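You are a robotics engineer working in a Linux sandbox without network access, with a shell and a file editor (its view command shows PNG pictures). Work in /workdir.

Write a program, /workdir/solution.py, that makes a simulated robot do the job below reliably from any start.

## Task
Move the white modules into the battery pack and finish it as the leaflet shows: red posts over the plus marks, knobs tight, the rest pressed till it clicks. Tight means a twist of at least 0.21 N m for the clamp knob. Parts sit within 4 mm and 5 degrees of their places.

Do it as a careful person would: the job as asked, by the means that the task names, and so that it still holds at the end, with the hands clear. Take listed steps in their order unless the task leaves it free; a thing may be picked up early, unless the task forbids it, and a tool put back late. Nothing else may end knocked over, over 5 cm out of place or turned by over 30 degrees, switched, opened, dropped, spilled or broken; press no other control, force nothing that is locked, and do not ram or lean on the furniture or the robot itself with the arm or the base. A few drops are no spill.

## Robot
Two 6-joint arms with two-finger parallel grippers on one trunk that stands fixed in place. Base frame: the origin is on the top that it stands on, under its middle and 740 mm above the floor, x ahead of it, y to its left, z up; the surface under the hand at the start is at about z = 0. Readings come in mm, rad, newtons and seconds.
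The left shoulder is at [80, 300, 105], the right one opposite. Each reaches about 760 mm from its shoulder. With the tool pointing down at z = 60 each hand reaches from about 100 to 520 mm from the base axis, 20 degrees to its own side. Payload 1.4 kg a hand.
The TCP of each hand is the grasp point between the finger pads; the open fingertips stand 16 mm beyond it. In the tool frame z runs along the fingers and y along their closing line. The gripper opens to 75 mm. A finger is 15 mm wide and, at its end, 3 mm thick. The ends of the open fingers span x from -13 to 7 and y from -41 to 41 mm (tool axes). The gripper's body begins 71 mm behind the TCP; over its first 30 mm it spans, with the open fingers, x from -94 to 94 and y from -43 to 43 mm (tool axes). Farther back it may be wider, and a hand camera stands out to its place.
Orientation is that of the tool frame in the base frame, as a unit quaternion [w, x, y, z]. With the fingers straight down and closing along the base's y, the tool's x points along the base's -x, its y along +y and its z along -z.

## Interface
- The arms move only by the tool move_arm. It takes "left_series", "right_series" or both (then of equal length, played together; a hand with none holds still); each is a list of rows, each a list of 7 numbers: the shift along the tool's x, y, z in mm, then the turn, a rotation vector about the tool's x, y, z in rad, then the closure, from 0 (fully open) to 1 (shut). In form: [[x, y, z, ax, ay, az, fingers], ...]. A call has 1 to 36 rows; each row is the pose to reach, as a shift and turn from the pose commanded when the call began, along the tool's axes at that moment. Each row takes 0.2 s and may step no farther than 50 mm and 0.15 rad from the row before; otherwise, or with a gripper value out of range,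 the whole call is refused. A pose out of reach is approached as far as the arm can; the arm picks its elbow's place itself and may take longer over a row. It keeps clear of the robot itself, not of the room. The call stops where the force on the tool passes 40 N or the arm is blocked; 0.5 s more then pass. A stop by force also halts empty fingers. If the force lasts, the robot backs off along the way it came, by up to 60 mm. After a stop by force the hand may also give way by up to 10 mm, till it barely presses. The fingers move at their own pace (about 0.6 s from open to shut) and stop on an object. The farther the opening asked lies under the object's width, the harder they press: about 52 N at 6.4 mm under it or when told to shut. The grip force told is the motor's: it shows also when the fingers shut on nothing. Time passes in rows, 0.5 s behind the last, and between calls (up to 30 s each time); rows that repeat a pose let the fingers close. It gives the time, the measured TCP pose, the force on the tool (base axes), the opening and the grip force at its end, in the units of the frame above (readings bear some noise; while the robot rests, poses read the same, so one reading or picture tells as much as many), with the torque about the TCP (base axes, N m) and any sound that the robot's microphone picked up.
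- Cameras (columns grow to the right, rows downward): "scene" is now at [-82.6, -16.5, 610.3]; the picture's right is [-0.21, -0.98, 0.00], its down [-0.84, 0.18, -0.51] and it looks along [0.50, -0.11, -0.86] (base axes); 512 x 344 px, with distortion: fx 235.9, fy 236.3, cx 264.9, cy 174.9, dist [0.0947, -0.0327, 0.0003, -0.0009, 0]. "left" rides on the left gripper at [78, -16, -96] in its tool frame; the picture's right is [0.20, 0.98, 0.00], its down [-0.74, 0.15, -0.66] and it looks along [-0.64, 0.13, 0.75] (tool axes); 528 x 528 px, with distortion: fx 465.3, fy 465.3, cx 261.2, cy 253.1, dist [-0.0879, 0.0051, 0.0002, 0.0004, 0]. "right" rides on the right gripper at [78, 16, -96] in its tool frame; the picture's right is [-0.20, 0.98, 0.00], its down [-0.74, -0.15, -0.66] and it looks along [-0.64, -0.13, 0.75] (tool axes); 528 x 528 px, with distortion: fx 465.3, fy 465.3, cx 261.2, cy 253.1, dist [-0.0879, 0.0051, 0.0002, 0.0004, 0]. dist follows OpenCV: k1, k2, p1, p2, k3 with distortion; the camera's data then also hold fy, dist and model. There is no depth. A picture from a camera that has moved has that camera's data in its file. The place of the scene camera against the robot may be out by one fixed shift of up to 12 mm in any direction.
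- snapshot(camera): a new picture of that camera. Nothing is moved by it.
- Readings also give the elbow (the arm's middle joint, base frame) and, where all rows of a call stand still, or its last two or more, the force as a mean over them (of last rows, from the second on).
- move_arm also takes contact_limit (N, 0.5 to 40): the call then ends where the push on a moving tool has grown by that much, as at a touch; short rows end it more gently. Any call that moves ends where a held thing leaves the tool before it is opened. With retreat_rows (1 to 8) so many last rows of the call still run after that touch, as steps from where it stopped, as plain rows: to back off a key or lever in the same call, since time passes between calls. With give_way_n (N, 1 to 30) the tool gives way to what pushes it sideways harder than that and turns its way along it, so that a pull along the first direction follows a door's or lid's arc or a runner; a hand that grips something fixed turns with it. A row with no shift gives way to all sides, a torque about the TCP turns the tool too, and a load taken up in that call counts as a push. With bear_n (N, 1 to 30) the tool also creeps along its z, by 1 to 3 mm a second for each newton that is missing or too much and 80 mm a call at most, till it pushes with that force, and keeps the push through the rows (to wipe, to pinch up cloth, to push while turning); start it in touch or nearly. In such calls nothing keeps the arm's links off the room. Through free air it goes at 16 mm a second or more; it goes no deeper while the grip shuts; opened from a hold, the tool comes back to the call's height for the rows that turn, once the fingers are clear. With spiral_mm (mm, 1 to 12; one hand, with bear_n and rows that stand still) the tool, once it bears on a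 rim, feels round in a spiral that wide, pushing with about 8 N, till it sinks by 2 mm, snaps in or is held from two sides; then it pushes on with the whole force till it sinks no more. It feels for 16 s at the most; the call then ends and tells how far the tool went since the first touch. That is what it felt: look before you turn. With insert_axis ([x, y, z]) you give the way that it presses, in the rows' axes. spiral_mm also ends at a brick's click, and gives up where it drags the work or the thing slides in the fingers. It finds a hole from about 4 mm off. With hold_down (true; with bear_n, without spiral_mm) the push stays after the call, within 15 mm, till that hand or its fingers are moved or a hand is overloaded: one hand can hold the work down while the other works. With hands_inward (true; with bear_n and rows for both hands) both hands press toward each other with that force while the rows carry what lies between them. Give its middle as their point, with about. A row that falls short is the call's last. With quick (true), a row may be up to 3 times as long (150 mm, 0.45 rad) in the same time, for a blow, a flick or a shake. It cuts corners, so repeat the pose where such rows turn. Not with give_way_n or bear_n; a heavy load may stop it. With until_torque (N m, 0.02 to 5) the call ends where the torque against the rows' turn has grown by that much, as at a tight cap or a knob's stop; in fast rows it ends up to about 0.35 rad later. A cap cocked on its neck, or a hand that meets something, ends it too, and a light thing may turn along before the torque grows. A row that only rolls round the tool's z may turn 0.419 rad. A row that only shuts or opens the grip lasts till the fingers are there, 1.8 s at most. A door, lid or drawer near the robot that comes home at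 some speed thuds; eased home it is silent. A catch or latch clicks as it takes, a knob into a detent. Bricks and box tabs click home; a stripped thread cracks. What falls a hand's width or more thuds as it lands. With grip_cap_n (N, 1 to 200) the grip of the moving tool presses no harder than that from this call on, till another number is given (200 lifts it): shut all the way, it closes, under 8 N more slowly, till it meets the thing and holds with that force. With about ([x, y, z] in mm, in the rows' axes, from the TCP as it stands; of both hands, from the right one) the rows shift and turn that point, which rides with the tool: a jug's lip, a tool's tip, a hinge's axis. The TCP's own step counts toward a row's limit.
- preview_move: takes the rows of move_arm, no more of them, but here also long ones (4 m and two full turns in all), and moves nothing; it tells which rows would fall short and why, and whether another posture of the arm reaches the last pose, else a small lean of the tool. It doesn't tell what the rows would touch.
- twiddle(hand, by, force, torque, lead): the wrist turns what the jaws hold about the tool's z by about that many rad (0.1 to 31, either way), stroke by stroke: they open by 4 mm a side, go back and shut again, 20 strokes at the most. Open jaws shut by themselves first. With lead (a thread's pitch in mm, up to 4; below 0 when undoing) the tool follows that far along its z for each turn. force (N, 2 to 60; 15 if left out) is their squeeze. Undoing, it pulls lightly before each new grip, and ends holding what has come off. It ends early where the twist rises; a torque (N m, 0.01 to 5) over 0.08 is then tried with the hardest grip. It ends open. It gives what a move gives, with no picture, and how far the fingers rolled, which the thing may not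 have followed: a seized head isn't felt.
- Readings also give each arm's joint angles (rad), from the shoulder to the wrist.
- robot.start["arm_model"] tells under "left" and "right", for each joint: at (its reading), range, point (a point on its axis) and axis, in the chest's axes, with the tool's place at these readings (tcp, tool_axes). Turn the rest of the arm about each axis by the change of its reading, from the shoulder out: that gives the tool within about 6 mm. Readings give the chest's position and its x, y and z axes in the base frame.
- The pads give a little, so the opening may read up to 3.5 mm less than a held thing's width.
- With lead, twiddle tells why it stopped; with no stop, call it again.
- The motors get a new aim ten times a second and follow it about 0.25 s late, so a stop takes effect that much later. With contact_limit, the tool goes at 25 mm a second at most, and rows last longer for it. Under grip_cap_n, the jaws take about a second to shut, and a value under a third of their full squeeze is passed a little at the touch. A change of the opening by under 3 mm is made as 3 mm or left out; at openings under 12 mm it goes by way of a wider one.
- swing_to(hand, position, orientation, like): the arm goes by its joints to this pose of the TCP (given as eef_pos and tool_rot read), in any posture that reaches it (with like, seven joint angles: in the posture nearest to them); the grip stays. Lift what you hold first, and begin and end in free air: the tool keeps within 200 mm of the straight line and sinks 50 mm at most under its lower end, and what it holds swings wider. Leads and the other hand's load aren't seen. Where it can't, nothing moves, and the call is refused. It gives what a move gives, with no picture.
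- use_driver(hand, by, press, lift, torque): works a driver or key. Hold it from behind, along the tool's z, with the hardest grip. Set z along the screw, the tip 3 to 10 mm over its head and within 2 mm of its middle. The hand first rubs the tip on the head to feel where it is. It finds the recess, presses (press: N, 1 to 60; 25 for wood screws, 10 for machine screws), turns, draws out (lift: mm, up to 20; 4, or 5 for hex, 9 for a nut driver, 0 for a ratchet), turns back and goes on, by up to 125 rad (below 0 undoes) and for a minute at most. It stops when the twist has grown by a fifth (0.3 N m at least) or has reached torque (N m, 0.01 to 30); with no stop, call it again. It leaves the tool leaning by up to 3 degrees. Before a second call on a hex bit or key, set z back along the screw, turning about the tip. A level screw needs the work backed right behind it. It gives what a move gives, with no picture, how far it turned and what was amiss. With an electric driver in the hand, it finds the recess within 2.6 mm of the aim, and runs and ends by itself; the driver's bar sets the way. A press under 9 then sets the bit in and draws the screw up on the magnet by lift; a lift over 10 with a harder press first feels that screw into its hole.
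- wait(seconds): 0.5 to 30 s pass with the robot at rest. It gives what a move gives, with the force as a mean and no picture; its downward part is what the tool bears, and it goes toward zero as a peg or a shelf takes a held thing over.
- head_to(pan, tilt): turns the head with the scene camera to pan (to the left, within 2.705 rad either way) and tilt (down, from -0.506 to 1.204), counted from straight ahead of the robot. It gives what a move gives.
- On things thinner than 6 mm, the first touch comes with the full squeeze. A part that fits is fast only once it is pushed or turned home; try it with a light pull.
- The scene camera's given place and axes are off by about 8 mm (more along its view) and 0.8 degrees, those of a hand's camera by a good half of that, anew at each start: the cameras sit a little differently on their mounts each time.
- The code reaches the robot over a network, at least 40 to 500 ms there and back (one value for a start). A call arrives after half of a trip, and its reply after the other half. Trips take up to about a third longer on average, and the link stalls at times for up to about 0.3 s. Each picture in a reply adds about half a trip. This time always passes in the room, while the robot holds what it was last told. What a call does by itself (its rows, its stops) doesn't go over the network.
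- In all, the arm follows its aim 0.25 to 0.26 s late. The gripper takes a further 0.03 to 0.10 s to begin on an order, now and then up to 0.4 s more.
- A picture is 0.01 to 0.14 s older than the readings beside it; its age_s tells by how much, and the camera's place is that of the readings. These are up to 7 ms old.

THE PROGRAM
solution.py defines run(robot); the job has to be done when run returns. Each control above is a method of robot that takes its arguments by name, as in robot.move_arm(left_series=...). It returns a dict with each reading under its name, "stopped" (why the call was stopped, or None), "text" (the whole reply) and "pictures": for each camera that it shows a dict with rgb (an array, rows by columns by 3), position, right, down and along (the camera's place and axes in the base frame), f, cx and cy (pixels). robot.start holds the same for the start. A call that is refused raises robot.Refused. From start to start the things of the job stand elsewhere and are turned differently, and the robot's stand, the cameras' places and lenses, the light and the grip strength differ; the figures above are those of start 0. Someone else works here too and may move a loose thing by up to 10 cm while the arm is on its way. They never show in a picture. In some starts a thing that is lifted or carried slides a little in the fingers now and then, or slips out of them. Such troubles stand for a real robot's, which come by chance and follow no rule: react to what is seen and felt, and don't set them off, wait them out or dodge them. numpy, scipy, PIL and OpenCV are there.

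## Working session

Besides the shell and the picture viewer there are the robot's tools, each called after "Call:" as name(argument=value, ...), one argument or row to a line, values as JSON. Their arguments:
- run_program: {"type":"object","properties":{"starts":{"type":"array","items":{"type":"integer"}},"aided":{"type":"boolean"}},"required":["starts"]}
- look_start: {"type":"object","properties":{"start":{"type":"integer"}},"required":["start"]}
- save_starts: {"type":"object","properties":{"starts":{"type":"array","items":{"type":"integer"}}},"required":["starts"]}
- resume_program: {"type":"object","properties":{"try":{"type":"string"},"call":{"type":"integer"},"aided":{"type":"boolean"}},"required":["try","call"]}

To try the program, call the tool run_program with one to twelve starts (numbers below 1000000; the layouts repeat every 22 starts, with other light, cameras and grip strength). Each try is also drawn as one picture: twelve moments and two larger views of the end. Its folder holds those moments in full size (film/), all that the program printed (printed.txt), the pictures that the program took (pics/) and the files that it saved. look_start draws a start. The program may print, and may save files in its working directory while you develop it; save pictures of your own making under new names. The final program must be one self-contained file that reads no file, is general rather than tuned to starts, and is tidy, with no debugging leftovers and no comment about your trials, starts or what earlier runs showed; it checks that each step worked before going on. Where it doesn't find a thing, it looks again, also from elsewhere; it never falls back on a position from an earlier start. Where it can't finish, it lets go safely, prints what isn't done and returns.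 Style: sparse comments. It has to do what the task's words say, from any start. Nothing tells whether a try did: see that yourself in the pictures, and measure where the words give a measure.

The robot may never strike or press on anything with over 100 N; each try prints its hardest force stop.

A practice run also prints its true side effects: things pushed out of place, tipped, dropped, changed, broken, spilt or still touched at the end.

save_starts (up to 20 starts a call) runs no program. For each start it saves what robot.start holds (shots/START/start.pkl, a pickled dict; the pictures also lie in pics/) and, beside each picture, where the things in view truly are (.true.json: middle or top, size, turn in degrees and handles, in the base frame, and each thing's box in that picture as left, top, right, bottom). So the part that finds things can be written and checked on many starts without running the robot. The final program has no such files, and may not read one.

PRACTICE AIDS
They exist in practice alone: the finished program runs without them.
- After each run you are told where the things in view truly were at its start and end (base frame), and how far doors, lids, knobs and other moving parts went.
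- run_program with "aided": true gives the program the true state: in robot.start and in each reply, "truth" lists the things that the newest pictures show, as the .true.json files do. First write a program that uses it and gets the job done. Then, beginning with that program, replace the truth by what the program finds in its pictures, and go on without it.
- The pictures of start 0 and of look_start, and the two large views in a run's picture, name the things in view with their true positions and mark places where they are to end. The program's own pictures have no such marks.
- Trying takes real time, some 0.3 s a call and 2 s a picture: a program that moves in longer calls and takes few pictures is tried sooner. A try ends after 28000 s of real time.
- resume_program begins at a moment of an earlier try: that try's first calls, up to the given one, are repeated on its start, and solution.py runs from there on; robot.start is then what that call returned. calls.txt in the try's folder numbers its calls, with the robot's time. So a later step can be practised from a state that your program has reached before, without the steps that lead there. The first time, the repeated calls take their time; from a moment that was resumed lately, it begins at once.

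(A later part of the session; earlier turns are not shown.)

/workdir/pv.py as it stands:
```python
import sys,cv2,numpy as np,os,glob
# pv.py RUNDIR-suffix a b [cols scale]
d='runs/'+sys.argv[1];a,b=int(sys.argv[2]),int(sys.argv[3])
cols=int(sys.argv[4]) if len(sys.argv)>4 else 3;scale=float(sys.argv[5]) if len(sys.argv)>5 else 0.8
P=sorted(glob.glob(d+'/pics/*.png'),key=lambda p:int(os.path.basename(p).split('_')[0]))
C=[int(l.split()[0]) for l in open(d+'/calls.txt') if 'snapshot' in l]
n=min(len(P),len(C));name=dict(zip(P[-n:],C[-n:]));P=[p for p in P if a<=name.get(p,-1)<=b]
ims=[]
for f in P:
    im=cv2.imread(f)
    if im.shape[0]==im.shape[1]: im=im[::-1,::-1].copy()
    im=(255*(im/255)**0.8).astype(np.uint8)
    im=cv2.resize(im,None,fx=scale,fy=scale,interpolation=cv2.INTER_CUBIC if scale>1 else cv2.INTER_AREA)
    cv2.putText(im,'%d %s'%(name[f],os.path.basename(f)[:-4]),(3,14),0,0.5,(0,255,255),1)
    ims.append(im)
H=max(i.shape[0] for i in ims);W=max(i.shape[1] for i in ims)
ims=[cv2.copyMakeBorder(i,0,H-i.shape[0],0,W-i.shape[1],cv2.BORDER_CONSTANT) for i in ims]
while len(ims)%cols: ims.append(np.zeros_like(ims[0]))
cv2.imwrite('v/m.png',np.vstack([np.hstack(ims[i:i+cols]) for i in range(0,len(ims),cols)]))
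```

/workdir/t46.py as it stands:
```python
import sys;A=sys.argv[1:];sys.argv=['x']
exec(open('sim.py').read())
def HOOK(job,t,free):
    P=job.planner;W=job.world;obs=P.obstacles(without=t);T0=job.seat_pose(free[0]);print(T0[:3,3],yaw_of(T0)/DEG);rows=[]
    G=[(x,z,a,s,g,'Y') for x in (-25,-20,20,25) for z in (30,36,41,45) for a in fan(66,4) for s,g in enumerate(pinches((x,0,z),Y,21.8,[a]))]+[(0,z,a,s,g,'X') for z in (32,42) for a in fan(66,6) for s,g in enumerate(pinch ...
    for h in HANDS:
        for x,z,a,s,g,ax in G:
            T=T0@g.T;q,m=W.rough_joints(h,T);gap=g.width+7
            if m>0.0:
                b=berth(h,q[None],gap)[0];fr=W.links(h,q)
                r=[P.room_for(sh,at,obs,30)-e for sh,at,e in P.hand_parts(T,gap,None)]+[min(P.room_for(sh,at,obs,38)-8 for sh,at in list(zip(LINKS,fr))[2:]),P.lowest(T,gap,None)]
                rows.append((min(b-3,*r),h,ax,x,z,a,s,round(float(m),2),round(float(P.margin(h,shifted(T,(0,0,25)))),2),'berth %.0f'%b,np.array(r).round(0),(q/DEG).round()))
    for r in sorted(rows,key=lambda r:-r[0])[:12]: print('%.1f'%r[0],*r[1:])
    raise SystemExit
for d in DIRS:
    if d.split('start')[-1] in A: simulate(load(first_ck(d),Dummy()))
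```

```bash
cd /workdir; export OMP_NUM_THREADS=1 OPENBLAS_NUM_THREADS=1; python t46.py 41; python - <<'EOF'
import cv2,glob
im=cv2.imread('/workdir/runs/026_start41/film.png');print(im.shape)
EOF
python pv.py 026_start41 1 42 4 0.7
```

```text
[157.87 306.27  11.6 ] -87.59626786104499
3.1 left Y -25 45 50.0 1 0.1 -0.01 berth 6 [11. 11. 18. 24.] [ 63.  15. 133.  82.  23. -16.]
2.1 left Y -25 36 46.0 1 0.15 0.04 berth 5 [ 7. 11. 14. 24.] [ 62.  12. 134.  79.  22. -18.]
2.1 left Y -25 41 50.0 1 0.11 0.01 berth 5 [ 9. 11. 15. 20.] [ 63.  15. 133.  81.  23. -16.]
1.7 left Y -25 41 46.0 1 0.13 0.02 berth 5 [11. 11. 18. 29.] [ 62.  11. 134.  80.  22. -18.]
1.7 left Y -25 45 54.0 1 0.08 -0.03 berth 5 [ 9. 11. 16. 16.] [ 63.  19. 132.  83.  24. -14.]
1.2 left Y -25 36 50.0 1 0.14 0.03 berth 4 [ 7. 11. 13. 15.] [ 63.  16. 133.  80.  23. -16.]
1.1 left Y -25 45 46.0 1 0.11 0.0 berth 4 [12. 11. 19. 33.] [ 62.  10. 133.  81.  22. -18.]
1.0 left Y -25 41 54.0 1 0.1 -0.01 berth 4 [ 7. 11. 14. 12.] [ 63.  19. 132.  83.  24. -14.]
1.0 left Y -25 30 46.0 1 0.18 0.07 berth 4 [ 7. 11. 11. 18.] [ 62.  13. 135.  78.  22. -18.]
0.6 left Y -25 45 58.0 1 0.06 -0.04 berth 4 [ 7. 11. 16.  7.] [ 64.  23. 131.  85.  25. -12.]
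0.6 left Y -25 36 54.0 1 0.12 0.01 berth 4 [ 7. 11. 13.  7.] [ 63.  20. 132.  81.  24. -14.]
0.5 left Y -25 30 50.0 1 0.16 0.05 berth 4 [ 5. 11. 10.  9.] [ 63.  17. 134.  79.  23. -16.]
(1000, 1280, 3)
```

View /workdir/v/m.png

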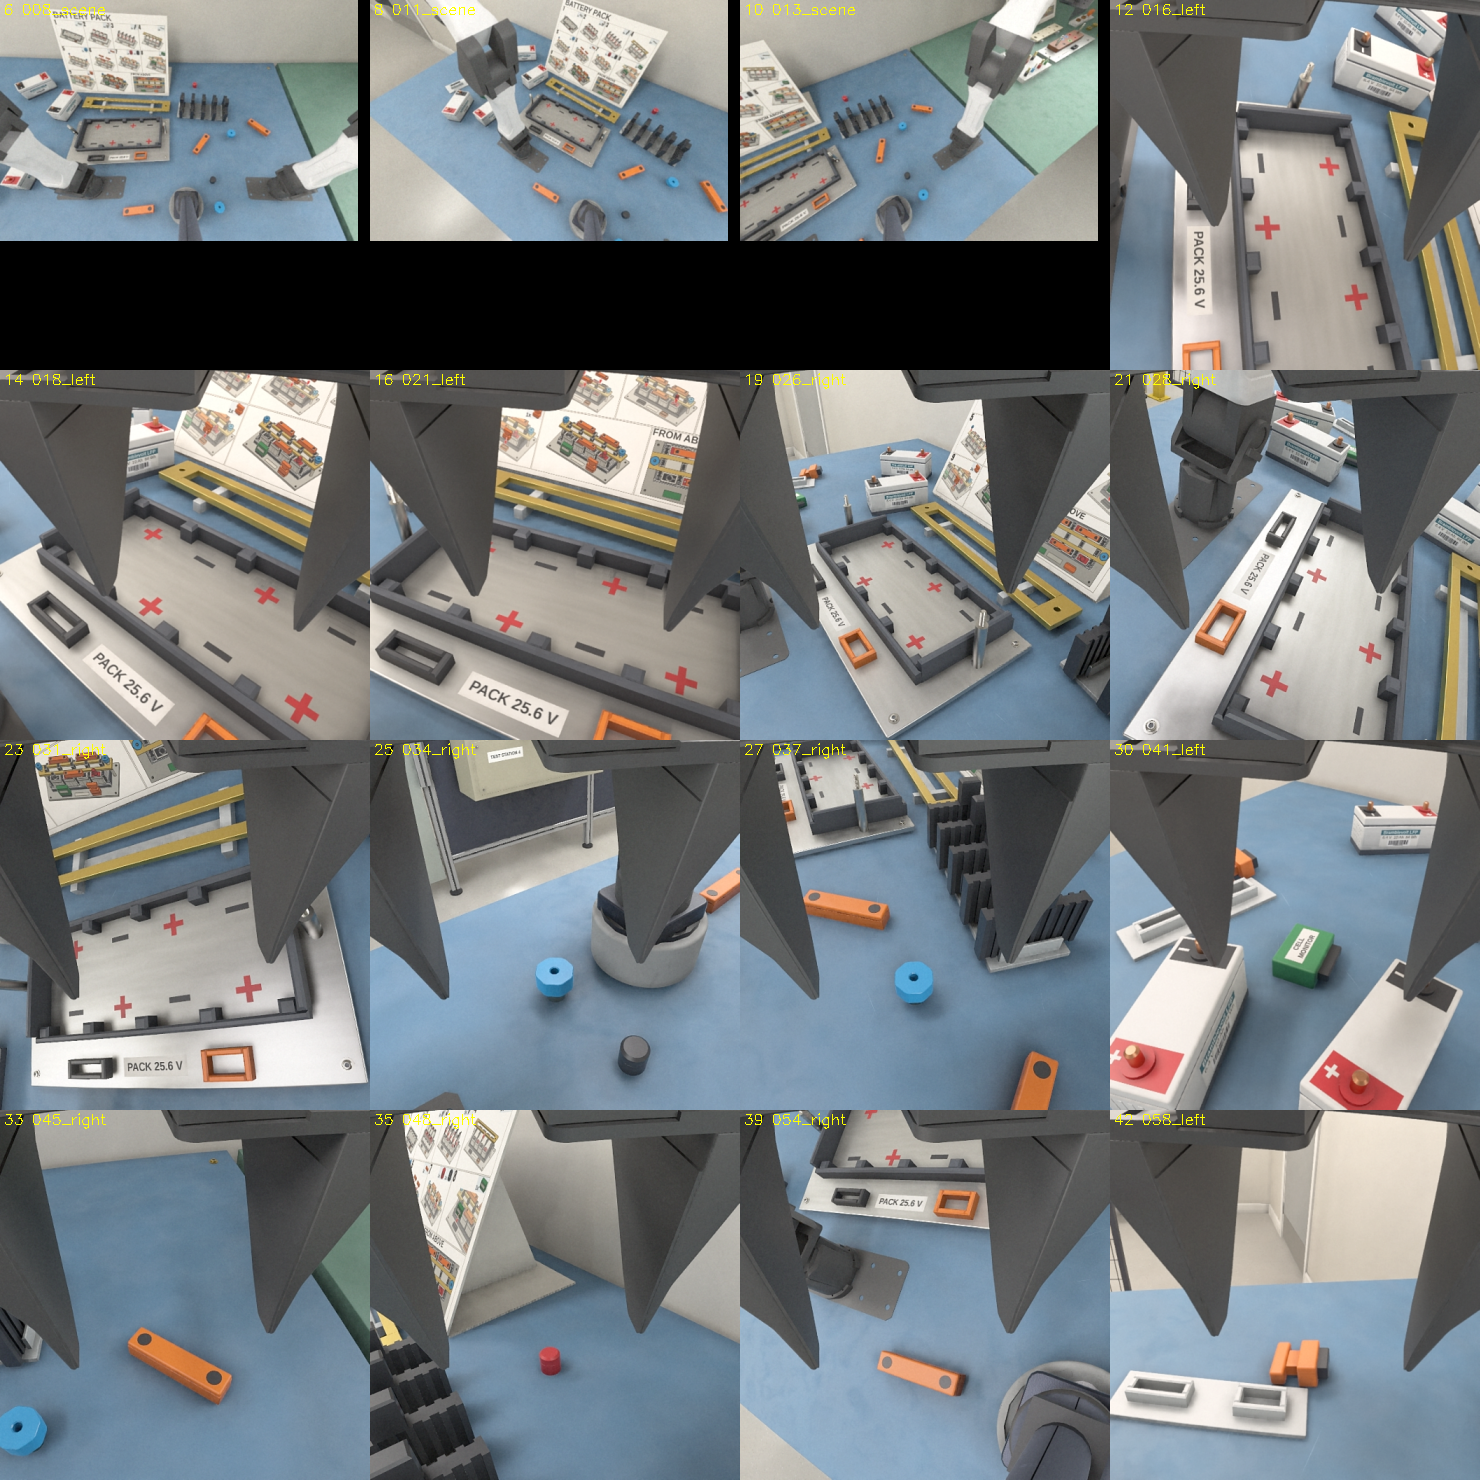

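```bash
cd /workdir; ls; cat mk.sh; wc -l src/*; cat cfg.json; cat src/x_run.py; cat src/x_log.py
```

```text
__pycache__
bound.pkl
bound2.pkl
cfg.json
colours.pkl
crop.py
dev.py
devw.py
e1.py
e2.py
ed.py
exp1.py
exp2.py
exp3.py
fitgeo.py
fits
fitshow.py
kin.pkl
kin0.py
mk.sh
mkfits.py
mont.py
mounts.pkl
o1.txt
o2.txt
parts0.py
pics
plot.py
pv.py
rp.py
runs
s0.txt
s1.txt
session.pkl
shots
show.py
sim.py
solution.py
src
src_v29
src_v33
src_v36
src_v37
stack.py
start0
t1.py
t10.py
t11.py
t12.py
t13.py
t14.py
t15.py
t16.py
t17.py
t18.py
t2.py
t20.py
t21.py
t22.py
t23.py
t24.py
t25.py
t26.py
t27.py
t28.py
t29.py
t3.py
t30.py
t31.py
t32.py
t33.py
t34.py
t35.py
t36.py
t37.py
t38.py
t39.py
t4.py
t40.py
t41.py
t42.py
t43.py
t44.py
t45.py
t46.py
t47.py
t48.py
t49.py
t5.py
t50.py
t51.py
t52.py
t53.py
t54.py
t6.py
t60.py
t61.py
t62.py
t63.py
t64.py
t65.py
t66.py
t67.py
t68.py
t69.py
t7.py
t70.py
t71.py
t72.py
t73.py
t74.py
t75.py
t76.py
t77.py
t8.py
t9.py
v
x_explore_old.py
#!/bin/sh
cat /workdir/src/[a-w]_*.py /workdir/src/x_log.py /workdir/src/x_run.py > /workdir/solution.py && python -m py_compile /workdir/solution.py
   220 src/a_base.py
   185 src/b_shapes.py
   246 src/c_models.py
   192 src/d_view.py
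   290 src/e_world.py
   457 src/f_find.py
   210 src/g_arm.py
   343 src/h_plan.py
   131 src/i_cell.py
   239 src/j_job.py
   318 src/k_work.py
    87 src/x_log.py
    20 src/x_run.py
  2938 total
{}
def run(robot):
    robot=LOG[0]=Log(robot);t0=time.time()
    try:
        if robot.start['t']>0:
            job=load('/workdir/runs/%s/ck_%d.pkl'%tuple(CFG['from']),robot);robot.base=CFG['from'][1]
            fresh=Job(robot)
            for k,v in vars(fresh).items(): job.__dict__.setdefault(k,v)
            for h in HANDS:
                for k,v in vars(fresh.arms[h]).items(): job.arms[h].__dict__.setdefault(k,v)
            for a,b in zip(sum(job.steps,[]),sum(fresh.steps,[])): a.__dict__.update({k:v for k,v in vars(b).items() if k not in ('thing','fast','turns','meant')});a.__dict__.setdefault('turns',0);a.__dict__.setdefault('fast',a.thing is not None)
            job.eyes.__dict__.setdefault('last_seen',{})
            for t in job.world.things: t.__dict__.setdefault('setbacks',0)
        else: job=Job(robot)
        if CFG.get('exp'): exec(open('/workdir/'+CFG['exp']).read(),dict(globals(),job=job,robot=robot))
        else: job.work();job.finish()
    except Enough: pass
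    except Exception: dbg(''.join(l for l in traceback.format_exc().splitlines(True) if l.startswith('  File') or not l.startswith(' '))); print(traceback.format_exc().splitlines()[-1])
    print(robot.n,'calls %.0fs'%(time.time()-t0),{k:int(v) for k,v in SPENT.items()})
    dump(job,'ck_end.pkl')
    robot.save()
import os, sys, time, pickle, traceback, json
np.set_printoptions(precision=1,suppress=True,linewidth=170)
CFG=json.load(open('/workdir/cfg.json')) if os.path.exists('/workdir/cfg.json') else {}
class Log:
    def __init__(s,robot):
        s.robot=robot; s.calls=[]; s.start=robot.start; s.Refused=robot.Refused; s.base=0
    def __getattr__(s,name):
        if name.startswith('__'): raise AttributeError(name)
        def f(**kw):
            t0=time.time()
            r=getattr(s.robot,name)(**kw)
            SPENT[name]=SPENT.get(name,0)+time.time()-t0
            s.calls.append((name,kw,{k:v for k,v in r.items() if k!='pictures'},None))
            if r.get('stopped'): dbg('STOPPED',r['stopped'].split(';')[0])
            odd=[k for k in r if k not in KNOWN and 'stopped in' not in k and 'stops so' not in k and 'joints allow' not in k and 'mean force' not in k]
            if odd: dbg('KEYS',{k:r[k] for k in odd})
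            return r
        return f
    def save(s): pickle.dump(({},s.calls),open('log.pkl','wb'));pickle.dump(LAGS,open('lags.pkl','wb'))
    @property
    def n(s): return s.base+len(s.calls)
KNOWN=['truth','taken','stopped','text','t','chest position','chest axes','head pan, tilt','pictures']+[h+'_'+k for h in HANDS for k in ('eef_pos','tool_rot','contact_force','torque','finger_gap','grasp_force','joint angles','elbow')]
LOG=[None];SPENT={};LAGS=[]
def mmdeg(d): return '[%.1f %.1f %.1f | %.1f %.1f %.1f]'%(*d[:3],*(d[3:]/DEG))
def dbg(*a):
    if LOG[0] is None: return print(*a)
    with open('dbg.txt','a') as f: print(LOG[0].n,*a,file=f)
def shared():
    d={}
    for k in KINDS:
        d['k'+k.name]=k;d['s'+k.name]=k.shape
        for i,g in enumerate(k.grasps): d['g%d%s'%(i,k.name)]=g
    for n in ('Job','World','Arm','Eyes','Planner','Ground','Thing','Posture','Lag','Seat','Grasp','Edges','Glimpse','View'): d['c'+n]=globals()[n]
    return d
def dump(job,path):
    ids={id(v):k for k,v in shared().items()};ids[id(job.robot)]='robot'
    class P(pickle.Pickler):
        def persistent_id(s,o): return ids.get(id(o))
    P(open(path,'wb')).dump(job)
def load(path,robot):
    d=shared();d['robot']=robot
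    class U(pickle.Unpickler):
        def persistent_load(s,k): return d.get(k)
    job=U(open(path,'rb')).load()
    job.planner.__dict__.setdefault('failures',[]);job.__dict__.setdefault('attempt',None);job.eyes.__dict__.setdefault('last_seen',{});job.eyes.__dict__.setdefault('lost',set());job.eyes.__dict__.setdefault('glimpses',{})
    job.__dict__.setdefault('started',True);job.__dict__.setdefault('surveyed',True)
    for t in job.world.things: t.__dict__.setdefault('fallen',False);t.__dict__.setdefault('setbacks',0);t.__dict__.setdefault('unseen',0);t.__dict__.setdefault('support',1);t.__dict__.setdefault('votes',0);t.__dict__.setdefault('dropped',t.fallen)
    for s in sum(job.steps,[]): s.__dict__.setdefault('meant',inv(job.chassis.T)@s.thing.T if s.thing else None)
    return job
class Enough(BaseException): pass
def checkpoint(job):
    if LOG[0] is None: return
    dump(job,'ck_%d.pkl'%LOG[0].n); dbg('---')
    if sum(s.thing is not None for st in job.steps for s in st)>=CFG.get('parts',99): raise Enough()

if CFG.get('drops'):
    _go=Cell.go;DROPPED={}
    def go(self,hand,q):
        arm=self.arms[hand];t=arm.posture.held
        rng=np.random.default_rng(int(abs(q.sum())*1e6))
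        p=CFG['drops'].get(t.kind.name,0) if t else 0
        if t and not t.dropped and DROPPED.get(t.kind,0)<CFG.get('most',2) and rng.random()<p:
            DROPPED[t.kind]=DROPPED.get(t.kind,0)+1
            call=arm.call
            def spoilt(name,**kw):
                if name!='move_arm': return call(name,**kw)
                rows=kw[hand+'_series'];k=min(len(rows)-1,int(rng.integers(4,8) if rng.random()<0.4 else rng.integers(4,max(len(rows),5))))
                rows=[r[:6]+[1.0 if i<k else max(0,1-(t.width+5)/75)] for i,r in enumerate(rows[:k+3])]
                del arm.call
                call(name,**{hand+'_series':rows})
                arm.closure=rows[-1][6];arm.command,arm.adrift=arm.reading,True
                dbg('DROP',t,'row',k,'at',self.world.where(t)[:3,3])
                raise Slip('forced drop')
            arm.call=spoilt
        try: _go(self,hand,q)
        finally: arm.__dict__.pop('call',None)
    Cell.go=go
    def work(self):
        self.persist(self.survey, lambda: self.surveyed, 6)
        for seats in self.steps:
            if not self.persist(lambda: self.advance(seats), lambda: all(seat.fast for seat in seats), 10 + 2 * len(seats)):
                dbg('STEP FAILED',seats[0].kind.name)
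                if self.held: self.arms[self.held.hand].grip(70);self.recover()
    Job.work=work
    def clamp(self,seats):
        for s in seats: s.fast=True
    Job.clamp=clamp
```

```bash
cd /workdir; wc -c src/*; cat src/k_work.py
```

```text
  6989 src/a_base.py
  9034 src/b_shapes.py
 14266 src/c_models.py
 10840 src/d_view.py
 14040 src/e_world.py
 27755 src/f_find.py
  9460 src/g_arm.py
 19880 src/h_plan.py
  5975 src/i_cell.py
 12213 src/j_job.py
 16433 src/k_work.py
  4800 src/x_log.py
  1315 src/x_run.py
153000 total


# The job: the leaflet's steps, in their order.

NOTCH, KNOB_GAP, KNOB_TOOL = 7.2 * DEG, 48.0, 112.0
THREAD_TOP, PITCH, TIGHT = 82.3, 1.0, 0.4
CLICKING = (LINK, RED_CAP, BLACK_CAP, MONITOR, PLUG)


class Seat:
    """A part's place in the chassis; mouth is the height over it at which the part meets the rim of what takes it."""

    def __init__(self, kind, x, y, z, mouth, yaw=0.0):
        self.kind, self.local, self.mouth = kind, flat(x, y, yaw, z), mouth
        self.thing, self.meant, self.fast, self.turns = None, None, False, 0.0


def leaflet_steps():
    return [[Seat(MODULE, (k - 1.5) * BAY, 0, FLOOR, 18, k * math.pi) for k in range(4)],
            [Seat(SPACER, k * BAY, 0, FLOOR, 57) for k in range(-2, 3)],
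            [Seat(FRAME, 0, 0, 68, 16)],
            [Seat(KNOB, s * STUD, 0, THREAD_TOP, 2) for s in BOTH],
            [Seat(LINK, k * BAY, POST if k else -POST, 70.5, 11.5) for k in range(-1, 2)],
            [Seat(RED_CAP, 1.5 * BAY, -POST, 70.3, 11.7)],
            [Seat(BLACK_CAP, -1.5 * BAY, -POST, 70.3, 11.7)],
            [Seat(MONITOR, -75, -94, 12, 9.2)],
            [Seat(PLUG, 75, -94, 12, 9.2)]]


class Job(Handler):
    def __init__(self, robot):
        super().__init__(robot)
        self.steps = leaflet_steps()

    def seat_pose(self, seat):
        T = self.chassis.T @ seat.local
        if seat.kind in (LINK, RED_CAP, BLACK_CAP):
            posts = np.array([apply(inv(T) @ module.T, (0, s * POST, 59.5)) for module in self.world.all(MODULE) for s in BOTH])
            posts = posts[np.linalg.norm(posts, axis=1) < 45]
            slope = (posts[-1, 1] - posts[0, 1]) / (posts[-1, 0] - posts[0, 0]) if len(posts) > 1 else 0.0
            T = T @ flat(*posts.mean(0)[:2], slope)
        return T

    def route(self, thing, seats):
        kind = thing.kind
        goals = [Stop(functools.partial(self.seat_pose, seat), turn, seat.mouth, self.chassis, seat)
                 for seat in seats for turn in turns_of(kind)]
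        sockets = [Stop(lambda s=stand: s.T @ pose((44 if kind is PLUG else -44, 0, 6.7)), turn, 9.3, stand)
                   for stand in self.world.all(STAND) for turn in (0, math.pi) if kind in (MONITOR, PLUG)]
        return self.planner.route(thing, goals, sockets)

    def clicked(self, arm, most):
        """Presses harder step by step; gives whether a click was heard."""
        with contextlib.suppress(Trouble):
            for force in range(8, most + 1, 4):
                if arm.heard("snap", "click"):
                    break
                arm.follow([arm.joints_for(shifted(arm.tool, (0, 0, -2)))], push=force)
                dbg('press', force, arm.tool[:3, 3], arm.sounds) #dbg
        return arm.heard("snap", "click")

    def pushed_in(self, thing, stop):
        """Presses a part that has found its way in; the plug sticks so early that only pressing tells."""
        seat, arm, inside = stop.seat, self.arms[thing.hand], min(stop.mouth - 3, 8)
        if self.height_over(thing, stop) > (stop.mouth - 0.5 if seat.kind is PLUG else inside):
            return False
        if seat.kind in CLICKING:
            seat.fast = self.clicked(arm, 28)
        else:
            self.clicked(arm, 8)
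            inside = 3.5 if seat.kind is FRAME else inside
            seat.fast = self.height_over(thing, stop) < inside
            dbg('depth %.1f' % self.height_over(thing, stop)) #dbg
        if not seat.fast:
            arm.follow([arm.posture.q], push=3)
        return seat.fast or seat.kind in CLICKING and self.height_over(thing, stop) < inside

    def fit_in(self, thing, stop):
        seat, hand = stop.seat, thing.hand
        self.enter(thing, stop, functools.partial(self.start_thread if seat.kind is KNOB else self.pushed_in, thing, stop))
        seat.thing, seat.meant = thing, inv(self.chassis.T) @ stop.pose()
        self.let_go(thing, stop)
        self.check(seat, hand)

    def sits(self, seat):
        """Whether a part is in its place or, if it has yet to click, at least stuck in it."""
        off, slack = difference(inv(self.chassis.T) @ seat.thing.T, seat.meant), seat.kind in CLICKING and not seat.fast
        if np.linalg.norm(off[:3]) > 1.8 or np.linalg.norm(off[3:5]) > 2 * DEG: dbg('sits', mmdeg(off)) #dbg
        return np.linalg.norm(off[:3]) < 3.5 + 5 * slack and np.linalg.norm(off[3:5]) < (4 + 18 * slack) * DEG

    def check(self, seat, hand):
        """Looks whether a part sits in its place; a small one that shows in no picture is judged by how it went in."""
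        thing, seen = seat.thing, False
        for aside in (0, 0.6, -0.6):
            if aside:
                dbg('NOT SEEN SEATED') #dbg
                self.world.loosen(thing.at, spread(1.5, 2))
                hand = self.bring_camera(thing.T[:3, 3], 240, aside)
            if hand and self.sees(hand, thing, self.eyes.take(hand)):
                seen = True
                if self.sits(seat):
                    return
        if seen or not seat.fast or seat.kind in LARGE:
            if not seen:
                self.eyes.lose(thing)
            self.unseat(seat)

    @staticmethod
    def unseat(seat):
        seat.thing.loose = True
        seat.thing, seat.fast, seat.turns = None, False, 0.0
        raise Trouble(f"the {seat.kind.name} does not sit in its place")

    def press_home(self, seat):
        """Presses a part from above with the shut fingers till it clicks."""
        thing, heard, proud = seat.thing, False, []
        obstacles = self.planner.obstacles(without=thing)
        for x in (0, -22, 22) if seat.kind is LINK else (0, 0):
            top = (x, 0, thing.shape.high[2])
            tools = [pose(apply(thing.T, top), down(yaw, lean)) @ pose((0, 0, -16))
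                     for lean in (0, 0.2, -0.2, 0.45, -0.45) for yaw in np.arange(12) * math.pi / 6]
            options = [(min(self.planner.margin(hand, shifted(T, (0, 0, 20))), 0.3) + T[2, 2] ** 2 - 0.1 * (hand in self.parked), hand, T)
                       for hand in HANDS for T in tools if self.planner.margin(hand, T) > 0.08 and self.planner.room(hand, T, 0, obstacles) > 3]
            if heard or not options:
                continue
            _, hand, T = max(options, key=lambda option: option[0])
            arm = self.take_up(hand)
            arm.closure, arm.push_at = 1.0, np.array([0, 0, 16])
            self.travel(hand, shifted(T, (0, 0, 25)))
            self.sees(hand, thing, self.eyes.take(hand))
            T = shifted(T, apply(thing.T, top) - apply(T, arm.push_at))
            arm.settle(shifted(T, (0, 0, 8)), arm.push_at[None], 1.2)
            arm.sounds.clear()
            arm.move(T, 6, push=3)
            heard = self.clicked(arm, 32)
            arm.follow([arm.posture.q], push=3)
            proud.append(apply(arm.tool, arm.push_at)[2] - apply(self.chassis.T @ seat.meant, top)[2])
            dbg('proud', proud) #dbg
            arm.relax()
            arm.move(shifted(arm.tool, (0, 0, 25)), 10, touching=True)
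        if not heard and max(proud, default=9) > 2:
            self.unseat(seat)
        seat.fast = True
        self.world.define(thing, self.chassis.T @ seat.meant, SEATED, self.world.place(self.chassis))
        self.check(seat, next(hand for hand in HANDS if hand not in self.parked))

    def free_turns(self, hand, tool_at, way):
        """The angles to which the tool can go round a knob, as far as the arm's limits and the room allow."""
        obstacles = [(shape, at) for shape, at in self.planner.obstacles(hand) if shape in (LEAFLET.shape, TRUNK, *BERTHS)]
        turns = way * NOTCH * np.arange(41)
        for count, turn in enumerate(turns[1:], 1):
            if self.planner.margin(hand, tool_at(turn)) < 0.06 or self.planner.room(hand, tool_at(turn), KNOB_GAP, obstacles) < 8:
                break
        return turns[:count]

    def knob_hold(self, seat):
        """The hand for a knob, and its tool's pose by roll and rise: upright, or leaning as little as the reach demands."""
        def hold(hand, lean, roll, rise=0.0):
            pads = apply(self.chassis.T, (*seat.local[:2, 3], KNOB_TOOL - 8 + rise))
            bearing = math.atan2(*(pads - arm_foot(hand))[1::-1])
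            return pose(pads, rz(bearing) @ ry(-lean) @ down(roll)) @ pose((0, 0, -8))

        for lean in np.arange(0, 0.26, 0.01):
            ease = {hand: min(self.planner.margin(hand, hold(hand, lean, 0.0)), 0.25) for hand in HANDS}
            if max(ease.values()) > 0.068:
                hand = max(HANDS, key=lambda hand: (ease[hand] > 0.068, ease[hand] - 0.006 * (hand in self.parked)))
                dbg('knob hold', hand, lean, ease) #dbg
                return hand, functools.partial(hold, hand, lean)
        raise Missing("the knob is out of reach")

    def start_thread(self, thing, stop):
        """Turns a knob onto its stud and tries it with a light pull."""
        def tool_at(turn):
            return stop.pose() @ flat(0, 0, turn) @ inv(thing.T)

        arm, T = self.take_up(thing.hand), tool_at(0.0)
        arm.follow([arm.joints_for(tool_at(turn)) for turn in self.free_turns(arm.hand, tool_at, -1)], push=3, until_torque=0.35)
        turn, low = wrap(heading(arm.tool) - heading(T) + 2.5) - 2.5, arm.tool
        arm.follow([arm.joints_for(shifted(low, (0, 0, 5)))], push=-3)
        caught = arm.tool[2, 3] - low[2, 3] < 3.5 and arm.holds(thing.width)
        dbg('thread', turn / DEG, 'rise', arm.tool[2, 3] - low[2, 3]) #dbg
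        if caught:
            stop.turn, stop.seat.turns = stop.turn + turn, -turn / (2 * math.pi)
        else:
            arm.follow([arm.joints_for(shifted(low, (0, 0, 12)))], touching=True)
            arm.follow(rows_through(arm.hand, [arm.posture.q, arm.joints_for(shifted(T, (0, 0, low[2, 3] - T[2, 3] + 12)))]))
        return caught

    def wind(self, seat, until=99.0):
        """Screws a knob down, stroke by stroke, till it is tight or has made that many turns."""
        knob, world, width = seat.thing, self.world, KNOB.grasps[0].width
        hand, hold = self.knob_hold(seat)
        arm = self.take_up(hand)
        start, end = (self.free_turns(hand, hold, way)[-1] for way in (1, -1))
        stroke = start - end
        if stroke < 4 * NOTCH:
            raise Missing("there is no room to turn the knob")

        def rows(turns):
            return [arm.joints_for(hold(start - turn)) for turn in turns]

        def turned():
            return wrap(heading(hold(start)) - heading(arm.tool) - 2.5) + 2.5

        arm.closure = 1 - KNOB_GAP / FULL_GAP
        self.travel(hand, hold(start - NOTCH, 25))
        self.eyes.look(hand)
        arm.move(hold(start), 10)
        for _ in range(40):
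            arm.settle(hold(start), FINGERTIPS, 1.8, 3)
            arm.grip(0)
            if not arm.holds(width):
                raise Trouble("the knob was missed")
            end, twist = min(stroke, 2 * math.pi * (until - seat.turns)), 0.0
            if arm.follow(rows(np.arange(NOTCH, end + NOTCH / 2, NOTCH)), touching=True, until_torque=TIGHT - 0.02):
                for q in rows(np.arange(turned() + 0.06, stroke, 0.06)[:8]):
                    if twist < TIGHT and arm.holds(width):
                        arm.follow([q], touching=True)
                        twist = (STIFFNESS[5] * (q - arm.posture.q)[5] + arm.torque[2]) / 2
                        dbg('twist %.2f %.2f' % (twist, arm.torque[2])) #dbg
            seat.turns += turned() / (2 * math.pi)
            seat.fast = twist >= TIGHT and arm.holds(width)
            dbg('stroke %.0f turns %.2f' % (turned() / DEG, seat.turns), mmdeg(difference(arm.tool, hold(start - turned()))), '%.2f' % arm.torque[2], arm.posture.gap) #dbg
            arm.grip(KNOB_GAP)
            if seat.fast or seat.turns > until - 0.05:
                break
            arm.follow(rows(np.append(np.arange(turned() - NOTCH, 0, -NOTCH), 0)))
        else:
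            raise Trouble("the knob does not get tight")
        T = self.chassis.T @ flat(*seat.local[:2, 3], 0, max(THREAD_TOP - PITCH * seat.turns, 75.5))
        world.define(knob, pose(T[:3, 3], rz(heading(arm.tool) + math.pi / 2 - 18 * DEG)), spread((0.4, 0.4, 1), (0.3, 0.3, 10)), world.place(self.chassis))
        world.loosen(world.all(FRAME)[0].at, spread((0.5, 0.5, 0.5), (0.3, 0.3, 0)))
        arm.move(shifted(arm.tool, (0, 0, 30)), 10)
        fitted = self.eyes.look(hand)
        dbg('wound', knob in fitted, mmdeg(difference(inv(self.chassis.T) @ knob.T, np.eye(4)))) #dbg

    def clamp(self, seats):
        """Runs one knob down close to the frame before the other is tightened, so that the frame stays level."""
        near = THREAD_TOP - 76.8
        seats = sorted((seat for seat in seats if not seat.fast), key=lambda seat: self.nearer_hand(seat.thing.T[:3, 3]) in self.parked)
        if len(seats) == 2 and max(seat.turns for seat in seats) * PITCH < near - 0.1:
            self.wind(seats[0], near / PITCH)
        else:
            self.wind(min(seats, key=lambda seat: seat.turns))

    def advance(self, seats):
        """Does the next thing that a step needs."""
        free, thing = [seat for seat in seats if not seat.thing], self.held
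        unfinished = [seat for seat in seats if seat.thing and not seat.fast]
        if thing:
            route = self.route(thing, free)
            if route is None:
                self.set_down(thing)
                raise Missing(f"no way was found for the {thing}")
            (self.fit_in if route[3].seat else self.put)(thing, route[3])
        elif unfinished and seats[0].kind is not KNOB:
            self.press_home(unfinished[0])
        elif not free:
            self.clamp(seats)
        else:
            self.fetch(free)

    def fetch(self, seats):
        kind = seats[0].kind
        self.search([kind] + [FULL_RACK] * (kind is SPACER), patient=not any(thing.loose for thing in self.world.all(kind)))
        loose = [thing for thing in self.world.all(kind) if thing.loose]
        routes = [(route, thing) for thing in loose for route in [self.route(thing, seats)] if route]
        if routes:
            (_, hand, grasp, _), thing = min(routes, key=lambda option: (not option[1].dropped, option[0][0]))
            dbg('costs', [round(r[0], 1) for r, t in routes]) #dbg
            return self.pick(thing, hand, grasp)
        for thing in loose:
            drag = self.planner.drag(thing)
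            if drag:
                return self.draw_nearer(thing, *drag)
        for thing in loose:
            self.world.shake([thing], 5)
            if thing not in self.look_at(thing.T[:3, 3], 260):
                self.eyes.lose(thing)
        raise Missing(f"no {kind.name} was found within reach")

    def set_down(self, thing):
        route = self.planner.search(thing, self.planner.table_stops(thing), [])
        if route:
            self.put(thing, route[3])

    def persist(self, action, done, patience):
        """Repeats an action till all is done, recovering from mishaps while the patience lasts."""
        for _ in range(6 * patience):
            if done() or patience <= 0:
                break
            checkpoint(self) #dbg
            self.attempt = None
            try:
                action()
            except (Trouble, self.robot.Refused) as trouble:
                print("Mishap:", trouble)
                dbg('TROUBLE', trouble) #dbg
                if CFG.get('halt'): raise #dbg
                patience -= {Missing: 3, Slip: 0.5}.get(type(trouble), 1)
                if self.attempt and not isinstance(trouble, Slip):
                    self.planner.failures.append(self.attempt)
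                if self.held:
                    self.held.setbacks += 1
                self.recover()
        return done()

    def work(self):
        going = self.persist(self.survey, lambda: self.surveyed, 6)
        for seats in self.steps:
            going = going and self.persist(lambda: self.advance(seats), lambda: all(seat.fast for seat in seats), 10 + 2 * len(seats))

    def finish(self):
        for action in (self.recover, lambda: self.held and self.set_down(self.held), *(functools.partial(self.park, hand) for hand in HANDS)):
            with contextlib.suppress(Trouble, self.robot.Refused):
                action()
        left = [seat.kind.name for seats in self.steps for seat in seats if not seat.fast]
        print("Not done: " + ", ".join(left) if left else "The pack is finished.")
```

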